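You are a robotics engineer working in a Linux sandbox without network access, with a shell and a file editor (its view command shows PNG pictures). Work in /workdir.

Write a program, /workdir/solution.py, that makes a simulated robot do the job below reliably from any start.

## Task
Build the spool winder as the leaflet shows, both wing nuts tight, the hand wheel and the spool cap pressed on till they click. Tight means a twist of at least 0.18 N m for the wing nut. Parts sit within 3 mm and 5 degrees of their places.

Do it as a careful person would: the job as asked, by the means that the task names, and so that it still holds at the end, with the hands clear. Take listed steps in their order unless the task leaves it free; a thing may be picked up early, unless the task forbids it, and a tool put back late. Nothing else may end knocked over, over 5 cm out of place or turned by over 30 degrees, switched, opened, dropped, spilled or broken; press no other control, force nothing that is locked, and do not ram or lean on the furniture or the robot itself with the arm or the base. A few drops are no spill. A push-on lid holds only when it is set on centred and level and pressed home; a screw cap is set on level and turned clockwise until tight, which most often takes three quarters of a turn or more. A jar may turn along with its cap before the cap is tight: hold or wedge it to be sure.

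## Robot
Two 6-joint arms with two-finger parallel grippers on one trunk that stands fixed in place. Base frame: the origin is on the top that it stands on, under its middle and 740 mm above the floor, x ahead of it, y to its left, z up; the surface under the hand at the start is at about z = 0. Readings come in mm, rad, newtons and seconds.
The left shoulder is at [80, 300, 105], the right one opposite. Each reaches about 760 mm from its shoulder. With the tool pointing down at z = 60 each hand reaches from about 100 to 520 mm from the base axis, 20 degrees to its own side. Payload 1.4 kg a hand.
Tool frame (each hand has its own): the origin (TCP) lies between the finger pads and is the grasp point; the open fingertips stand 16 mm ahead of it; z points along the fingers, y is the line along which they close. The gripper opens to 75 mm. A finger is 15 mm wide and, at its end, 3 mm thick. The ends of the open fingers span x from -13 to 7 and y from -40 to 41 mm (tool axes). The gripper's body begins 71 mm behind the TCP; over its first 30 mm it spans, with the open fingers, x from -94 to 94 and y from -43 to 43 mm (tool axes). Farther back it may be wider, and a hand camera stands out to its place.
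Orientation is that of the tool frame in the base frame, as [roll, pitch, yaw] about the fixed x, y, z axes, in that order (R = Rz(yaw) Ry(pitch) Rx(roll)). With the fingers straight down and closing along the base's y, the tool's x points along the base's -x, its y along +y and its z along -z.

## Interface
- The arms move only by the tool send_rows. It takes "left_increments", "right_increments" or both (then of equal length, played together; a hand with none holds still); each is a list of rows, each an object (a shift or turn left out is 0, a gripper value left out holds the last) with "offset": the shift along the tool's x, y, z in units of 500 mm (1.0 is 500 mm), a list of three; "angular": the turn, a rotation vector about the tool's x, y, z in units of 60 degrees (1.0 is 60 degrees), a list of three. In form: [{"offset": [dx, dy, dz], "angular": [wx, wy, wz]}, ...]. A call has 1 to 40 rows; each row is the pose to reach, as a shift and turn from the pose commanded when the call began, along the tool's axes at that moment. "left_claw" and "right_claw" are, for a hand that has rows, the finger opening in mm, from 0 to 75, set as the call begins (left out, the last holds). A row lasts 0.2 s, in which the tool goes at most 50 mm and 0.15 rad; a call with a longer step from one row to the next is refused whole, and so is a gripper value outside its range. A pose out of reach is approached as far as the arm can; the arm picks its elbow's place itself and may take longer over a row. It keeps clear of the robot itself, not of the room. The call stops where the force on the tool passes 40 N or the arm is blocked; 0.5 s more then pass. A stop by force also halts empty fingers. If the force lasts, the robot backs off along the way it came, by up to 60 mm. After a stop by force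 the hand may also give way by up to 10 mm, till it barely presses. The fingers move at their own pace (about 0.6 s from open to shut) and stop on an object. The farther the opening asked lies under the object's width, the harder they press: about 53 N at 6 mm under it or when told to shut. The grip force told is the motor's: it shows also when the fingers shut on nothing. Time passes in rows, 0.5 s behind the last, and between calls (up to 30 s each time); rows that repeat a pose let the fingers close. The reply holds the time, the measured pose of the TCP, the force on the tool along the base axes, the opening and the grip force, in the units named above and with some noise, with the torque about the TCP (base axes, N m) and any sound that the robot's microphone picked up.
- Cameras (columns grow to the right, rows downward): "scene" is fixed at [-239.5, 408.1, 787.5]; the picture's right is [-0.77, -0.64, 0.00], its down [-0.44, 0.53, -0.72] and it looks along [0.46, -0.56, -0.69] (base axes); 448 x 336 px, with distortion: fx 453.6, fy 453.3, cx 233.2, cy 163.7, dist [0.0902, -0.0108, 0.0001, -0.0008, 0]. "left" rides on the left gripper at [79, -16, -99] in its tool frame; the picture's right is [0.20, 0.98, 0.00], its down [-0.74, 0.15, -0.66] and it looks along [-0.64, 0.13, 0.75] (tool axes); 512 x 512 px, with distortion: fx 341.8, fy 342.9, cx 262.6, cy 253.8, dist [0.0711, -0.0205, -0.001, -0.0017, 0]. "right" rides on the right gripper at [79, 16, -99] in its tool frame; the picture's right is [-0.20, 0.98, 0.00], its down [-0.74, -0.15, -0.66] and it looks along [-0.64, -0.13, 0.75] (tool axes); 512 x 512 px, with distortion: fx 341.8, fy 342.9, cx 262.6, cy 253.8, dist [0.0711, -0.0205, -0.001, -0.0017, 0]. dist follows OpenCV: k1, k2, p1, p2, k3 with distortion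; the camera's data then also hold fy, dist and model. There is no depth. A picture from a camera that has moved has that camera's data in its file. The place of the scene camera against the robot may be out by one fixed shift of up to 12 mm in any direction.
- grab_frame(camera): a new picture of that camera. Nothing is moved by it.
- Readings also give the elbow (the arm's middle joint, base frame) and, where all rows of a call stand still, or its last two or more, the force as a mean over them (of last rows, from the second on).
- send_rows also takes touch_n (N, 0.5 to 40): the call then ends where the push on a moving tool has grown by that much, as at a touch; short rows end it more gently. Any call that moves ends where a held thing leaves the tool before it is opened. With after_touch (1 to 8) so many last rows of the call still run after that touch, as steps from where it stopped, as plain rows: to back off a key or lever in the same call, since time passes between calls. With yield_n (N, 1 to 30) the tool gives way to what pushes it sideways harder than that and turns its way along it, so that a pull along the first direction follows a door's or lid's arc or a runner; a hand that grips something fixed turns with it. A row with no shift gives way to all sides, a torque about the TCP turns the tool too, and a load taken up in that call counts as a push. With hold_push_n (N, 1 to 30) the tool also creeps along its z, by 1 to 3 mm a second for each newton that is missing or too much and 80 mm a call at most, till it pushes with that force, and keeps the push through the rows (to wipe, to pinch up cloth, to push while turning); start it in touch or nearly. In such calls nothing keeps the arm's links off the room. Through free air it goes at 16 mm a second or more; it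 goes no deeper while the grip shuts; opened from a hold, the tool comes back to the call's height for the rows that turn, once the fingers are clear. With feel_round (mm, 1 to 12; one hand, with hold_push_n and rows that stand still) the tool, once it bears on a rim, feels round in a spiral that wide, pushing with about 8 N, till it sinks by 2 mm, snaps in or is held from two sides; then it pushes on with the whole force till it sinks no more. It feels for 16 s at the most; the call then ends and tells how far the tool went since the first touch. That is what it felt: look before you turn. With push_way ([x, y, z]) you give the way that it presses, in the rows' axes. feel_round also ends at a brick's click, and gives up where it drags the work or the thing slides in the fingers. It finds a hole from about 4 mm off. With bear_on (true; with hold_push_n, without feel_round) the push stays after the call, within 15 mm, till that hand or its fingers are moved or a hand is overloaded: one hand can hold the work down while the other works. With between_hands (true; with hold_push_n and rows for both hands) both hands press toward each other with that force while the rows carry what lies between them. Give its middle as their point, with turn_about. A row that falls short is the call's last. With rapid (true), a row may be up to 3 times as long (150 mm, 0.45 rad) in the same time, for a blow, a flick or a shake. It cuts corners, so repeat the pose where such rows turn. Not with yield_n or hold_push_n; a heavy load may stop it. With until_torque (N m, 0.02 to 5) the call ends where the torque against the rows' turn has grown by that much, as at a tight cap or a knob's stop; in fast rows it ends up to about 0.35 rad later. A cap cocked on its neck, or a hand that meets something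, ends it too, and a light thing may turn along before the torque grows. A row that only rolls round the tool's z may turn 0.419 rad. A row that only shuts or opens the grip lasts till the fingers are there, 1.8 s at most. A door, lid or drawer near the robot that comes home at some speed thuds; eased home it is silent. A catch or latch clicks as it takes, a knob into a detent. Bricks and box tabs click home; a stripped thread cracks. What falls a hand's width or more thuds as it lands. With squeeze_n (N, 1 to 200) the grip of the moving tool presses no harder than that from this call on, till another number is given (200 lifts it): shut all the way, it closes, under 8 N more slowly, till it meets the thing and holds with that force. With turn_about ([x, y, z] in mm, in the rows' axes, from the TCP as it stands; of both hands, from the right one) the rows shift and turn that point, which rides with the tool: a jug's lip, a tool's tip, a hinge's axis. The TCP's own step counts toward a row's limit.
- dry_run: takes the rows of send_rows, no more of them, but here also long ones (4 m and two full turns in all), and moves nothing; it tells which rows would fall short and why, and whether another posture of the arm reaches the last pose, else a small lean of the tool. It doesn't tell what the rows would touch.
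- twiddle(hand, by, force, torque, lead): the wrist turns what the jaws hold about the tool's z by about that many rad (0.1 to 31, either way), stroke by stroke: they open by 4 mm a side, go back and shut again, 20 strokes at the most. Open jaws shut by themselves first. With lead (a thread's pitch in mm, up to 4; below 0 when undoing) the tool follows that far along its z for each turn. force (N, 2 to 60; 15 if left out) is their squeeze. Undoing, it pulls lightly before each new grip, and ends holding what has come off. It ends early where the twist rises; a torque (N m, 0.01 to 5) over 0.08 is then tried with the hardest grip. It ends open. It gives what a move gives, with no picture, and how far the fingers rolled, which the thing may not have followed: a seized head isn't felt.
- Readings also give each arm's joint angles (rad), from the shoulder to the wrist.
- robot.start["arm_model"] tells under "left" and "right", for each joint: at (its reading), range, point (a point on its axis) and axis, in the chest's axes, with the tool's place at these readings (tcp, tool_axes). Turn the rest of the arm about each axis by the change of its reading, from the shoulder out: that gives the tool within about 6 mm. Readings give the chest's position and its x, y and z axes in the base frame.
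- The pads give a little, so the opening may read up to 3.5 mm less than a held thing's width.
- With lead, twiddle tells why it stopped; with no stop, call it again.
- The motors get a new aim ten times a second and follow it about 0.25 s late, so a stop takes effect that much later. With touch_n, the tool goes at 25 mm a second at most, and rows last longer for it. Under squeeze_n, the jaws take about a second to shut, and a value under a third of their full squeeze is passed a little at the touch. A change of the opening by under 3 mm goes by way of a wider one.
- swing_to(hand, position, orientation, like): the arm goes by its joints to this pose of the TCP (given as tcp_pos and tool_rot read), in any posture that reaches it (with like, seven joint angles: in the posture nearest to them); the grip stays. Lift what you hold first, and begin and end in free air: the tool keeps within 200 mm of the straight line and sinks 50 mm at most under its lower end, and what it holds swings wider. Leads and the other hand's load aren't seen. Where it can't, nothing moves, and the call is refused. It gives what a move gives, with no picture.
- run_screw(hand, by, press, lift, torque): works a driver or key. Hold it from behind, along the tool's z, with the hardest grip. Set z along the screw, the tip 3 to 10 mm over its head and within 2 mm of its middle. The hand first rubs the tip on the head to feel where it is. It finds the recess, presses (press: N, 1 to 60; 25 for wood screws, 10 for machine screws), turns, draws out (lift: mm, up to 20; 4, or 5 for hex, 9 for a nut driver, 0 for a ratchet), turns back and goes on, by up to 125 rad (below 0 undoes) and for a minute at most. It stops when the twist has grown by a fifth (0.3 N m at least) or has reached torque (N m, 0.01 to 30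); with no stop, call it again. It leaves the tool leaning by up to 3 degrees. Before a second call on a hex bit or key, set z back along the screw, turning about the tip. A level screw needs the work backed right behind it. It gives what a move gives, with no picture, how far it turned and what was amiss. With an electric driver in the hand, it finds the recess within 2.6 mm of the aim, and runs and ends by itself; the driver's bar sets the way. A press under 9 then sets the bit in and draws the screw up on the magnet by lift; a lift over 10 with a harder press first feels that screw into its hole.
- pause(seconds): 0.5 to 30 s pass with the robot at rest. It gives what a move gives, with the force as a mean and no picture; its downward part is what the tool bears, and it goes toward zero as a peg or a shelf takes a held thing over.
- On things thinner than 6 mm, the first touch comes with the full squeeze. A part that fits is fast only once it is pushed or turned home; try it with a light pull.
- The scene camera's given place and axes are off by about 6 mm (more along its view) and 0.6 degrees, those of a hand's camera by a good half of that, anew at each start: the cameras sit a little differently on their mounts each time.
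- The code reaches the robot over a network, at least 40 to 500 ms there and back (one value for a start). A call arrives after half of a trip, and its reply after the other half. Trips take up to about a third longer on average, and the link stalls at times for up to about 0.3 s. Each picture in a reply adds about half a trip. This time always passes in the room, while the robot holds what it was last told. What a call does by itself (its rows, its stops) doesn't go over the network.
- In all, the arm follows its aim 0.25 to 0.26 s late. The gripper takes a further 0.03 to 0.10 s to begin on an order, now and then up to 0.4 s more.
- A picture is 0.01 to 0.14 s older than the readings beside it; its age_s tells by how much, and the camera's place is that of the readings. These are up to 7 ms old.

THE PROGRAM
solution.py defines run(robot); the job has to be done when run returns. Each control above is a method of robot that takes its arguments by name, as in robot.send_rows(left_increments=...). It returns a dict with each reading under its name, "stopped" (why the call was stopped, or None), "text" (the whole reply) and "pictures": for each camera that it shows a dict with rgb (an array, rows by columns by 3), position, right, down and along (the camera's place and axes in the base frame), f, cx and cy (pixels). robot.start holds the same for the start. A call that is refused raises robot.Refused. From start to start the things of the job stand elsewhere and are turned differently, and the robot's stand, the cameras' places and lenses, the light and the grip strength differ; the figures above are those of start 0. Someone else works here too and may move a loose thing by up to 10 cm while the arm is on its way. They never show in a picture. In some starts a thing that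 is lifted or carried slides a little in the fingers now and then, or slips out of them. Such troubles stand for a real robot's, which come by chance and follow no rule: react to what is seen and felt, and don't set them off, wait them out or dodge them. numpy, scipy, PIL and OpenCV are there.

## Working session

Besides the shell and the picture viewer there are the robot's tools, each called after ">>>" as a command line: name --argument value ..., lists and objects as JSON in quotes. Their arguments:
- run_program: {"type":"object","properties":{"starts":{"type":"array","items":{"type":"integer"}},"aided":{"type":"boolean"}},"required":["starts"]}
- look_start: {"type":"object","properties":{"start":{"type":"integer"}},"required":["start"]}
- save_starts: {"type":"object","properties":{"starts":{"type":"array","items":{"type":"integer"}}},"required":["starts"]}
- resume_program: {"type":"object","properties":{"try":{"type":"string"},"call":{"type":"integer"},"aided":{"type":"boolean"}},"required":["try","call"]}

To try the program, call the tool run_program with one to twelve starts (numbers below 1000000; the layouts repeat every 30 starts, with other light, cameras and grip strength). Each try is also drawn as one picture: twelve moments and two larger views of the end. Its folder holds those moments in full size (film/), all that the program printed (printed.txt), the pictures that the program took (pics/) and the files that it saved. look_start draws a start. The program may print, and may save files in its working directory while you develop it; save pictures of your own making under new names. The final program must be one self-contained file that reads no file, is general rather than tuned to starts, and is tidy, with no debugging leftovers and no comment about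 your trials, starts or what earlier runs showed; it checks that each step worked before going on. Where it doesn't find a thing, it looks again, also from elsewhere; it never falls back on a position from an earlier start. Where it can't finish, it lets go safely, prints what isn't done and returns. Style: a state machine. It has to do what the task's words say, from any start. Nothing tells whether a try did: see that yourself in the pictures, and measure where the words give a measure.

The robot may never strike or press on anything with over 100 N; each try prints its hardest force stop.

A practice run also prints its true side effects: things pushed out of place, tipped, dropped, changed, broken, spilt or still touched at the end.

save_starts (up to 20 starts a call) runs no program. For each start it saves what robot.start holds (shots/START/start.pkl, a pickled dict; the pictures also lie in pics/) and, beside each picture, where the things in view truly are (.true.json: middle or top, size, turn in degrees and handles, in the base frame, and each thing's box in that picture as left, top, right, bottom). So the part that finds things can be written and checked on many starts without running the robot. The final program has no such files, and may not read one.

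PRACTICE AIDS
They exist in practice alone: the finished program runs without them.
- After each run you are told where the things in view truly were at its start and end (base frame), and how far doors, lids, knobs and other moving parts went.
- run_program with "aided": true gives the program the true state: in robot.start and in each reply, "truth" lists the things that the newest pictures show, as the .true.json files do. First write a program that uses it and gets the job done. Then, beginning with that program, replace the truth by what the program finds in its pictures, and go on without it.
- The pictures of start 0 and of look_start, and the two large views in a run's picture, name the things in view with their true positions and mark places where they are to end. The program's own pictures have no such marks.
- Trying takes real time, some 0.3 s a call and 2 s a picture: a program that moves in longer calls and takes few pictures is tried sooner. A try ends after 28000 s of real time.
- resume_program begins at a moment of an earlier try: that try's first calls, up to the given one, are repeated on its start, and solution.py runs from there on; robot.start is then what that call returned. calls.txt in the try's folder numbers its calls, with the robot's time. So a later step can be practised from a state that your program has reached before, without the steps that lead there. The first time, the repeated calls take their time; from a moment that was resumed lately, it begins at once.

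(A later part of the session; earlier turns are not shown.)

```bash
cd /workdir; wc -l src/*.py dev/*.py; ls runs | tail -30
```

```text
   178 src/a_geometry.py
   298 src/b_camera.py
   247 src/c_shapes.py
   201 src/d_finding.py
   132 src/e_arm.py
   138 src/f_room.py
   167 src/g_plan.py
   504 src/h_job.py
     3 dev/ed.py
    65 dev/harness.py
    47 dev/kin.py
    47 dev/lib.py
    35 dev/mo.py
    12 dev/plot.py
    58 dev/vis0.py
    65 dev/x1.py
  2197 total
011_start0
011_start5
012_start0
013_start0
013_start1
013_start10
013_start11
014_start11
015_start11
016_start10
017_start11
018_start1
018_start11
018_start3
018_start4
018_start5
018_start6
019_start11
020_start12
020_start13
020_start14
020_start16
020_start18
020_start19
020_start20
020_start21
020_start22
020_start23
020_start26
020_start28
```

```bash
cd /workdir; cat src/a_geometry.py src/b_camera.py
```

```text
"""Builds the spool winder of the leaflet with two soft arms and their hand cameras.

The arms first calibrate themselves on the grain of the bench. Each part is then
found, picked up, measured in the fingers, lined up with its seat and pressed home.
Lengths are in mm, angles in rad, forces in N; poses are 4 x 4 matrices.
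"""
from dataclasses import dataclass, field, replace
from functools import cached_property, lru_cache
from itertools import product

import cv2
import numpy as np
from scipy.spatial.transform import Rotation

# ---------------------------------------------------------------- geometry

UP = np.array([0.0, 0.0, 1.0])
DOWN = np.diag([-1.0, 1.0, -1.0])
DEG = np.pi / 180


def rot(vector):
    return cv2.Rodrigues(np.array(vector, float))[0]


def rotvec(matrix):
    return Rotation.from_matrix(matrix[:3, :3]).as_rotvec()


def rx(angle):
    c, s = np.cos(angle), np.sin(angle)
    return np.array([[1, 0, 0], [0, c, -s], [0, s, c]])


def ry(angle):
    c, s = np.cos(angle), np.sin(angle)
    return np.array([[c, 0, s], [0, 1, 0], [-s, 0, c]])


def rz(angle):
    c, s = np.cos(angle), np.sin(angle)
    return np.array([[c, -s, 0], [s, c, 0], [0, 0, 1]])


def pose(rotation, position=(0, 0, 0)):
    result = np.eye(4)
    result[:3, :3] = rotation
    result[:3, 3] = position
    return result


def shift(x=0.0, y=0.0, z=0.0):
    return pose(np.eye(3), (x, y, z))


def upright(x, y, z=0.0, yaw=0.0):
    return pose(rz(yaw), (x, y, z))


def twist(six):
    return pose(rot(six[3:]), six[:3])


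def inverse(frame):
    return np.linalg.inv(frame)


def apply(frame, points):
    return np.asarray(points) @ frame[:3, :3].T + frame[:3, 3]


def yaw_of(frame):
    return np.arctan2(frame[1, 0], frame[0, 0])


def wrap(angle, period=2 * np.pi):
    return (angle + period / 2) % period - period / 2


def ramp(value, low, high):
    return np.clip((value - low) / (high - low), 0, 1)


def norm(vectors):
    return np.linalg.norm(vectors, axis=-1)


def unit(vectors):
    return vectors / (norm(vectors)[..., None] + 1e-12)


# ---------------------------------------------------------------- kinematics

SIDE = {"left": 1.0, "right": -1.0}
ROOT = {hand: np.array([60.0, 300.0 * side, 0.0]) for hand, side in SIDE.items()}
JOINT_LOW = np.array([-2.583, -1.536, 0.35, -1.536, 0.035, -2.059])
JOINT_HIGH = np.array([3.019, 2.059, 3.054, 1.536, 3.107, 2.059])
FLANGE_TO_TOOL = pose(DOWN, (-44, 0, -166.25))
LINK_MASS = np.array([0.0, 1.4, 1.0, 0.45, 0.4, 0.7])
LINK_CENTRE = np.array([(0, 0, 0), (0, 0, 132), (122, 0, 55), (20, 0, -55), (0, 0, -35), (-15, 0, -85)])
GEAR_GIVE = np.array([0, 0.0005, 0.0005, 0.015, 0.015, 0])


def links(hand, q):
    """Frames of the six links, relative to the foot of the arm."""
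    side = SIDE[hand]
    frames = [pose(rz(-side * q[0]), (0, 0, 105))]
    for step in (pose(ry(q[1]), (20, 0, 0)),
                 pose(ry(q[2] - np.pi / 2), (0, 0, 264)),
                 pose(ry(q[3] - np.pi / 2), (245, 0, 60)),
                 pose(rx(side * (q[4] - np.pi / 2)), (0, 0, -74)),
                 pose(rz(side * q[5]))):
        frames.append(frames[-1] @ step)
    return np.array(frames)


def joint_axes(hand, frames):
    side = SIDE[hand]
    local = [(0, 0, -side), (0, 1, 0), (0, 1, 0), (0, 1, 0), (side, 0, 0), (0, 0, side)]
    return np.einsum("jab,jb->ja", frames[:, :3, :3], local)


def forward(hand, q):
    """Tool pose as the robot reckons it from its motors."""
    return shift(*ROOT[hand]) @ links(hand, q)[-1] @ FLANGE_TO_TOOL


def backward(hand, tool):
    """Joint angles for a tool pose, or None beyond the length of the arm."""
    side = SIDE[hand]
    flange = tool @ inverse(FLANGE_TO_TOOL)
    wrist = flange[:3, 3] - ROOT[hand] - 105 * UP
    bearing = np.arctan2(wrist[1], wrist[0])
    m = rz(-bearing) @ flange[:3, :3]
    pitch = np.arctan2(m[0, 2], m[2, 2])
    out = np.hypot(wrist[0], wrist[1]) - 20 + 74 * np.sin(pitch)
    high = wrist[2] + 74 * np.cos(pitch)
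    upper, fore = 264, np.hypot(245, 60)
    cosine = (out ** 2 + high ** 2 - upper ** 2 - fore ** 2) / (2 * upper * fore)
    if abs(cosine) > 1:
        return None
    bend = np.arccos(cosine)
    shoulder = np.arctan2(out, high) - np.arctan2(fore * np.sin(bend), upper + fore * cosine)
    elbow = bend + np.arctan2(60, 245)
    return np.array([-side * bearing, shoulder, elbow, pitch - shoulder - elbow + np.pi,
                     np.pi / 2 - side * np.arcsin(np.clip(m[1, 2], -1, 1)),
                     side * np.arctan2(m[1, 0], m[1, 1])])


def jacobian(hand, q):
    frames = links(hand, q)
    axes = joint_axes(hand, frames)
    arms = (frames[-1] @ FLANGE_TO_TOOL)[:3, 3] - frames[:, :3, 3]
    return np.vstack([np.cross(axes, arms).T, axes.T])


def sag(hand, q):
    """How far the weight of the arm turns each joint beyond its motor."""
    frames = links(hand, q)
    origins = frames[:, :3, 3]
    centres = np.einsum("jab,jb->ja", frames[:, :3, :3], LINK_CENTRE) + origins
    beyond = np.triu(np.ones((6, 6))) * LINK_MASS
    lever = beyond @ centres - beyond.sum(1)[:, None] * origins
    axes = joint_axes(hand, frames)
    return GEAR_GIVE * 0.00981 * (lever[:, 0] * axes[:, 1] - lever[:, 1] * axes[:, 0])


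def read_joints(reply, hand):
    """Joint angles, sharpened with the less noisy reading of the tool pose."""
    q = np.delete(reply[hand + "_joint angles"], 2)
    tool = forward(hand, q)
    turned = Rotation.from_euler("xyz", reply[hand + "_tool_rot"]).as_matrix() @ tool[:3, :3].T
    miss = np.r_[reply[hand + "_tcp_pos"] - tool[:3, 3], rotvec(turned)]
    weight = 1 / np.repeat([0.08, 0.001], 3)
    system = np.vstack([jacobian(hand, q) * weight[:, None], np.eye(6) / 0.0007])
    return q + np.linalg.lstsq(system, np.r_[miss * weight, np.zeros(6)], rcond=None)[0]


# ---------------------------------------------------------------- cameras

CAMERA_MOUNT = {"left": pose(rot(np.radians([-34.334, -27.963, 74.698])), (79, -16.3, -99)),
                "right": pose(rot(np.radians([-29.511, -36.227, 96.821])), (79, 16.3, -99))}
FULLY_OPEN = 75.0
# Straight stretches of a finger's outline (tool axes, y from its pad) and how many points to use on each.
FINGER_EDGES = [((-8.2, -0.4, 13), (-43.2, 1.8, -25), 16), ((5.4, 4.45, 7), (5.55, 8.5, -15), 10),
                ((5.65, 13.4, -25), (5.6, 21.8, -45), 8), ((-3, 0, 16), (3, 0, 16), 3),
                ((5.2, 0.5, 16), (5.6, 1.5, 16), 2)]
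FINGER_OUTLINE = np.array([(5.5, 0, 16), (5.5, 2.8, 16), (5.5, 4.5, 7), (5.5, 8.5, -14), (5.5, 15.5, -30),
                           (5.5, 22, -45), (5.5, 30, -62), (5.5, 30, -75), (-30, 3, -68), (-62, 3, -45),
                           (-43, 1.8, -25), (-24, 0.5, -4), (-5.5, -0.5, 16)])
PALM_ROW = 405
BENCH_COLOUR = np.array([0.80, 0.74, 0.625], np.float32)


def sample(image, pixels, how=cv2.INTER_LINEAR):
    """Image values at pixel places of any shape; zero outside the image."""
    flat = np.asarray(pixels, np.float32).reshape(-1, 2)
    rows = np.resize(flat, (len(flat) // 512 + 1, 512, 2))
    values = cv2.remap(image, rows, None, how).reshape((-1,) + image.shape[2:])
    return values[:len(flat)].reshape(pixels.shape[:-1] + image.shape[2:])


class View:
    """One picture of a hand camera, with the place it was taken from."""

    def __init__(self, picture, hand, q, opening):
        self.rgb, self.hand, self.q, self.opening = np.asarray(picture["rgb"], np.uint8), hand, q, opening
        self.focal = np.array([picture["f"], picture.get("fy", picture["f"])])
        self.middle = np.array([picture["cx"], picture["cy"]])
        self.distortion = np.array(picture.get("dist", np.zeros(5)), float)
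        self.tool = self.camera = self.clear = self.gain = None

    def locate(self, model):
        """Takes the camera's place and colour balance from the arm model and masks the fingers."""
        self.tool, self.gain = model.tool(self.q), model.gain
        self.camera = self.tool @ model.camera_mount
        fingers = np.zeros(self.rgb.shape[:2], np.uint8)
        for side in (1, -1):
            outline = (FINGER_OUTLINE + (0, self.opening / 2, 0)) * (1, side, 1)
            cv2.fillPoly(fingers, [self.project(apply(self.tool, outline)).round().astype(np.int32)], 1)
        fingers[PALM_ROW:] = fingers[0] = fingers[:, 0] = fingers[:, -1] = 1
        self.clear = 1 - cv2.dilate(fingers, np.ones((7, 7), np.uint8))
        return self

    @property
    def eye(self):
        return self.camera[:3, 3]

    def project(self, points):
        local = (np.asarray(points) - self.eye) @ self.camera[:3, :3]
        depth = np.maximum(local[..., 2], 1e-3)
        x, y = np.clip(local[..., 0] / depth, -1.3, 1.3), np.clip(local[..., 1] / depth, -1.3, 1.3)
        k1, k2, p1, p2 = self.distortion[:4]
        r2 = x * x + y * y
        scale = 1 + k1 * r2 + k2 * r2 * r2
        bent = np.stack([x * scale + 2 * p1 * x * y + p2 * (r2 + 2 * x * x),
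                         y * scale + p1 * (r2 + 2 * y * y) + 2 * p2 * x * y], -1)
        return bent * self.focal + self.middle

    def rays(self, pixels):
        bent = (np.array(pixels, float).reshape(-1, 1, 2) - self.middle) / self.focal
        straight = cv2.undistortPoints(bent, np.eye(3), self.distortion).reshape(-1, 2)
        return np.c_[straight, np.ones(len(straight))] @ self.camera[:3, :3].T

    def on_level(self, pixels, z):
        rays = self.rays(pixels)
        return self.eye + rays * ((z - self.eye[2]) / np.minimum(rays[:, 2:], -1e-3))

    def sees(self, pixels):
        return sample(self.clear, pixels, cv2.INTER_NEAREST) > 0

    def light(self):
        """The balanced picture in linear light, in which blur does not shift edges."""
        return self.colours() ** 2

    def colours(self):
        """The picture, balanced so that white is about (1, 1, 1)."""
        return self.rgb * self.gain


def edge_profiles(image, pixels, normals, reach):
    """Contrast along each normal, at every half pixel from just beyond -reach to just beyond reach."""
    along = normals[:, None, ::-1] * (1, -1)
    scan = pixels[:, None] + np.arange(-reach - 1, reach + 1.01, 0.5)[:, None] * normals[:, None]
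    profile = sample(image, np.array([scan - along, scan, scan + along])).mean(0)
    return norm((profile[:, 2:] - profile[:, :-2]) / (profile.mean(1, keepdims=True) + 0.03))


def find_edges(image, pixels, normals, reach):
    """Offset along each normal of the strongest nearby step in the image, and its contrast."""
    slope = edge_profiles(image, pixels, normals, reach)
    steps = np.arange(-reach, reach + 0.01, 0.5)
    peaks = slope[:, 1:-1] * (slope[:, 1:-1] >= np.maximum(slope[:, :-2], slope[:, 2:]))
    best = np.argmax(peaks * (1 - 0.4 * (steps / reach) ** 2), 1)
    before, peak, after = (slope[np.arange(len(best)), best + i] for i in range(3))
    fraction = np.clip(0.5 * (before - after) / np.minimum(before - 2 * peak + after, -1e-6), -1, 1)
    return steps[best] + 0.5 * fraction, peaks[np.arange(len(best)), best]


def edge_normals(view, points, tangents):
    pixels = view.project(points)
    return pixels, unit(view.project(points + 0.05 * tangents) - pixels)[:, ::-1] * (-1, 1)


# ---------------------------------------------------------------- self-calibration

# Spread of the unknowns of one arm: joint offsets, camera mount, foot of the arm.
MODEL_SPREAD = np.array([0.04] * 6 + [2.4, 2.4, 4.5, 0.004, 0.004, 0.004] + [12, 3, 3, 0.02, 0.02, 1e-6])
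PLAY_SPREAD = np.array([2.3, 0.7, 0.7, 2.0, 1.5, 1.5]) * 1e-3


class ArmModel:
    """Maps motor angles to where the tool and its camera really are, and back."""

    def __init__(self, hand, errors=np.zeros(len(MODEL_SPREAD)), gain=None):
        self.hand, self.errors, self.gain = hand, errors, gain
        self.camera_mount = CAMERA_MOUNT[hand] @ twist(errors[6:12])
        self.foot = shift(*ROOT[hand]) @ twist(errors[12:]) @ shift(*-ROOT[hand])

    def tool(self, q):
        return self.foot @ forward(self.hand, q + self.errors[:6] + sag(self.hand, q))

    def camera(self, q):
        return self.tool(q) @ self.camera_mount

    def joints(self, tool):
        q = backward(self.hand, inverse(self.foot) @ tool)
        return None if q is None else q - self.errors[:6] - sag(self.hand, q - self.errors[:6])


def bench_gain(views):
    """Channel gains that give the bench, which fills most pictures, its usual colour."""
    pixels = np.concatenate([view.rgb[:200:4, ::4].reshape(-1, 3) for view in views]) + 1.0
    wood = pixels[pixels[:, 0] > 1.15 * pixels[:, 2]]
    return (BENCH_COLOUR / np.median(wood, 0)).astype(np.float32)


def finger_evidence(views):
    """Normal equations for the camera mount, from the outline of the open fingers."""
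    view = views[0]
    image = np.mean([v.rgb for v in views], 0, dtype=np.float32)
    points, tangents = [], []
    for side, (start, end, count) in product((1, -1), FINGER_EDGES):
        start, end = (np.array([start, end]) + (0, view.opening / 2, 0)) * (1, side, 1)
        points.extend(start + (end - start) * (i + 0.5) / count for i in range(count))
        tangents.extend([unit(end - start)] * count)

    def seen_as(errors):
        return view.camera @ inverse(CAMERA_MOUNT[view.hand] @ twist(errors))

    errors = np.zeros(6)
    for reach in (32, 24, 12, 5, 3, 2):
        frame = seen_as(errors)
        pixels, normals = edge_normals(view, apply(frame, points), tangents @ frame[:3, :3].T)
        offset, _ = find_edges(image, pixels, normals, reach)
        slopes = np.array([((view.project(apply(seen_as(errors + 1e-5 * e), points)) - pixels) * normals).sum(1)
                           for e in np.eye(6)]) / 1e-5
        weight = 1 / (1 + (4 * offset / reach) ** 2) / 0.6 ** 2
        matrix, vector = (slopes * weight) @ slopes.T, slopes @ (weight * (offset + errors @ slopes))
        errors = np.linalg.solve(matrix + np.diag(MODEL_SPREAD[6:12] ** -2), vector)
    return matrix, vector


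def grain_features(view):
    """Keypoints of the wood grain: places on the bench, camera rays and descriptors."""
    half = 260
    corner = view.eye[:2] + 200 * view.camera[:2, 2] - half
    coarse = np.arange(1.5, 2 * half, 4)
    ground = np.dstack(np.meshgrid(corner[0] + coarse, corner[1] + coarse, 0.0))
    size = (2 * half, 2 * half)
    pixels = cv2.resize(view.project(ground).astype(np.float32), size)
    near = cv2.resize(norm(ground - view.eye), size) < 2 * view.eye[2]
    colours = view.colours()
    tint = -np.diff(np.log(cv2.GaussianBlur(colours, (0, 0), 1.2) / BENCH_COLOUR + 0.02), axis=2)
    wood = sample(view.clear * (norm(tint) < 0.14), pixels, cv2.INTER_NEAREST) * near
    wood = cv2.erode(wood, np.ones((5, 5), np.uint8))
    grey = np.log(sample(colours.mean(2), pixels) + 0.02) * wood
    mean = cv2.GaussianBlur(grey, (0, 0), 8) / (cv2.GaussianBlur(wood.astype(np.float32), (0, 0), 8) + 1e-4)
    grain = np.clip(128 + 1200 * (grey - mean) * wood, 0, 255).astype(np.uint8)
    inner = cv2.erode(wood, np.ones((11, 11), np.uint8))
    x, y, width, height = cv2.boundingRect(wood)
    if min(width, height) < 30:
        return None
    detector = cv2.SIFT_create(1000, sigma=2.0, enable_precise_upscale=True)
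    keys, descriptors = detector.detectAndCompute(grain[y:y + height, x:x + width], inner[y:y + height, x:x + width])
    if len(keys) < 20:
        return None
    places = corner + (x, y) + np.array([key.pt for key in keys])
    return places, apply(inverse(view.camera), np.c_[places, np.zeros(len(places))]), descriptors


def grain_matches(first, second):
    """Pairs of camera rays that meet the same spot of the bench."""
    (places_a, rays_a, looks_a), (places_b, rays_b, looks_b) = first, second
    if norm(places_a.mean(0) - places_b.mean(0)) > 380:
        return None
    a, b = places_a.astype(np.float32), places_b.astype(np.float32)
    near = (a * a).sum(1)[:, None] + (b * b).sum(1) - 2 * a @ b.T < 110 ** 2
    unlike = 2 * 512 ** 2 - 2 * (looks_a @ looks_b.T) * near
    rows, partner = np.arange(len(a)), unlike.argmin(1)
    best = unlike[rows, partner]
    unlike[rows, partner] = np.inf
    good = np.flatnonzero((best < 0.6 * unlike.min(1)) & (best < 1e5))
    if len(good) < 12:
        return None
    mapping, agree = cv2.findHomography(a[good], b[partner[good]], cv2.RANSAC, 1.5, maxIters=300)
    if mapping is None or agree.sum() < 12:
        return None
    good = good[agree.ravel() > 0]
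    good = good[np.linspace(0, len(good) - 1, min(len(good), 25)).astype(int)]
    return rays_a[good], rays_b[partner[good]]


def transfer_error(camera_a, camera_b, rays_a, rays_b):
    """Miss, in camera b, of the bench spots that camera a sees, and its slope by both camera poses."""
    rays = rays_a @ camera_a[:3, :3].T
    reach = -rays * (camera_a[2, 3] / rays[:, 2:])
    slide = np.dstack([np.broadcast_to(np.eye(2), (len(rays), 2, 2)), -rays[:, :2] / rays[:, 2:]])
    spot_slope = np.dstack([slide, np.cross(reach[:, None], slide)])
    sight = camera_a[:3, 3] + reach - camera_b[:3, 3]
    local = sight @ camera_b[:3, :3]
    seen = local[:, :2] / local[:, 2:]
    lens = (camera_b[:3, :2].T - seen[:, :, None] * camera_b[:3, 2]) / local[:, 2, None, None]
    slope = np.dstack([lens[:, :, :2] @ spot_slope, -lens, -np.cross(sight[:, None], lens)])
    return (seen - rays_b[:, :2] / rays_b[:, 2:]).ravel(), slope.reshape(-1, 12)


def model_slope(model, place, q):
    """Shift and turn of a place on the arm for a unit of each unknown."""
    frame, columns = place(model, q), []
    for nudge in 1e-6 * np.eye(len(model.errors)):
        moved = place(ArmModel(model.hand, model.errors + nudge), q)
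        turn = moved[:3, :3] @ frame[:3, :3].T
        columns.append(np.r_[moved[:3, 3] - frame[:3, 3], turn[2, 1], turn[0, 2], turn[1, 0]])
    return np.array(columns).T / 1e-6


def home_evidence(hand):
    """Normal equations which say that straight ahead of its foot the tool is where it is read."""
    model, home = ArmModel(hand), pose(DOWN, ROOT[hand] + (330, 0, 100))
    q = backward(hand, home)
    slope = model_slope(model, ArmModel.tool, q)[:2]
    return slope.T @ slope, slope.T @ (home - model.tool(q))[:2, 3]


def calibrate(views):
    """Arm models under which all pictures agree on the bench; also the median miss in pixels."""
    size = len(MODEL_SPREAD)
    span = {hand: slice(i * size, (i + 1) * size) for i, hand in enumerate(SIDE)}
    play = [slice(2 * size + 6 * i, 2 * size + 6 * i + 6) for i in range(len(views))]
    prior = np.diag(np.r_[MODEL_SPREAD, MODEL_SPREAD, np.tile(PLAY_SPREAD, len(views))] ** -2)
    pull, gains = np.zeros(len(prior)), {}
    for hand in SIDE:
        own = [view for view in views if view.hand == hand]
        gains[hand] = bench_gain(own)
        own[0].locate(ArmModel(hand))
        mount = slice(span[hand].start + 6, span[hand].start + 12)
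        for part, (matrix, vector) in ((mount, finger_evidence(own)), (span[hand], home_evidence(hand))):
            prior[part, part] += matrix
            pull[part] += vector

    def models_for(unknowns):
        return {hand: ArmModel(hand, unknowns[span[hand]], gains[hand]) for hand in SIDE}

    unknowns = np.linalg.solve(prior, pull)
    models = models_for(unknowns)
    features = [grain_features(view.locate(models[view.hand])) for view in views]
    pairs = {(i, j): grain_matches(features[i], features[j])
             for i in range(len(views)) for j in range(i) if features[i] and features[j]}
    pairs = {key: rays for key, rays in pairs.items() if rays}
    focal, slopes, misses = views[0].focal[0], np.zeros((len(views), 6, len(prior))), []
    for tolerance in (20, 7, 2.5, 1.0, 0.7, 0.7):
        cameras = [models[view.hand].camera(view.q + unknowns[play[i]]) for i, view in enumerate(views)]
        if tolerance > 5:
            for i, view in enumerate(views):
                slopes[i, :, span[view.hand]] = model_slope(models[view.hand], ArmModel.camera, view.q)
                slopes[i, :, play[i]] = slopes[i, :, span[view.hand]][:, :6]
        matrix, vector, misses = prior.copy(), pull - prior @ unknowns, [np.inf]
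        for (i, j), (rays_i, rays_j) in pairs.items():
            there, slope_there = transfer_error(cameras[i], cameras[j], rays_i, rays_j)
            back, slope_back = transfer_error(cameras[j], cameras[i], rays_j, rays_i)
            miss = focal * np.r_[there, back]
            slope = focal * np.vstack([slope_there, np.roll(slope_back, 6, 1)])
            weight = 4 / (1 + (miss / tolerance) ** 2)
            chain = np.vstack([slopes[i], slopes[j]])
            matrix += chain.T @ ((slope.T * weight) @ slope) @ chain
            vector -= chain.T @ (slope.T @ (weight * miss))
            misses.extend(np.abs(miss))
        unknowns = unknowns + np.linalg.solve(matrix, vector)
        models = models_for(unknowns)
    for i, view in enumerate(views):
        view.q = view.q + unknowns[play[i]]
        view.locate(models[view.hand])
    return models, np.median(misses)
```

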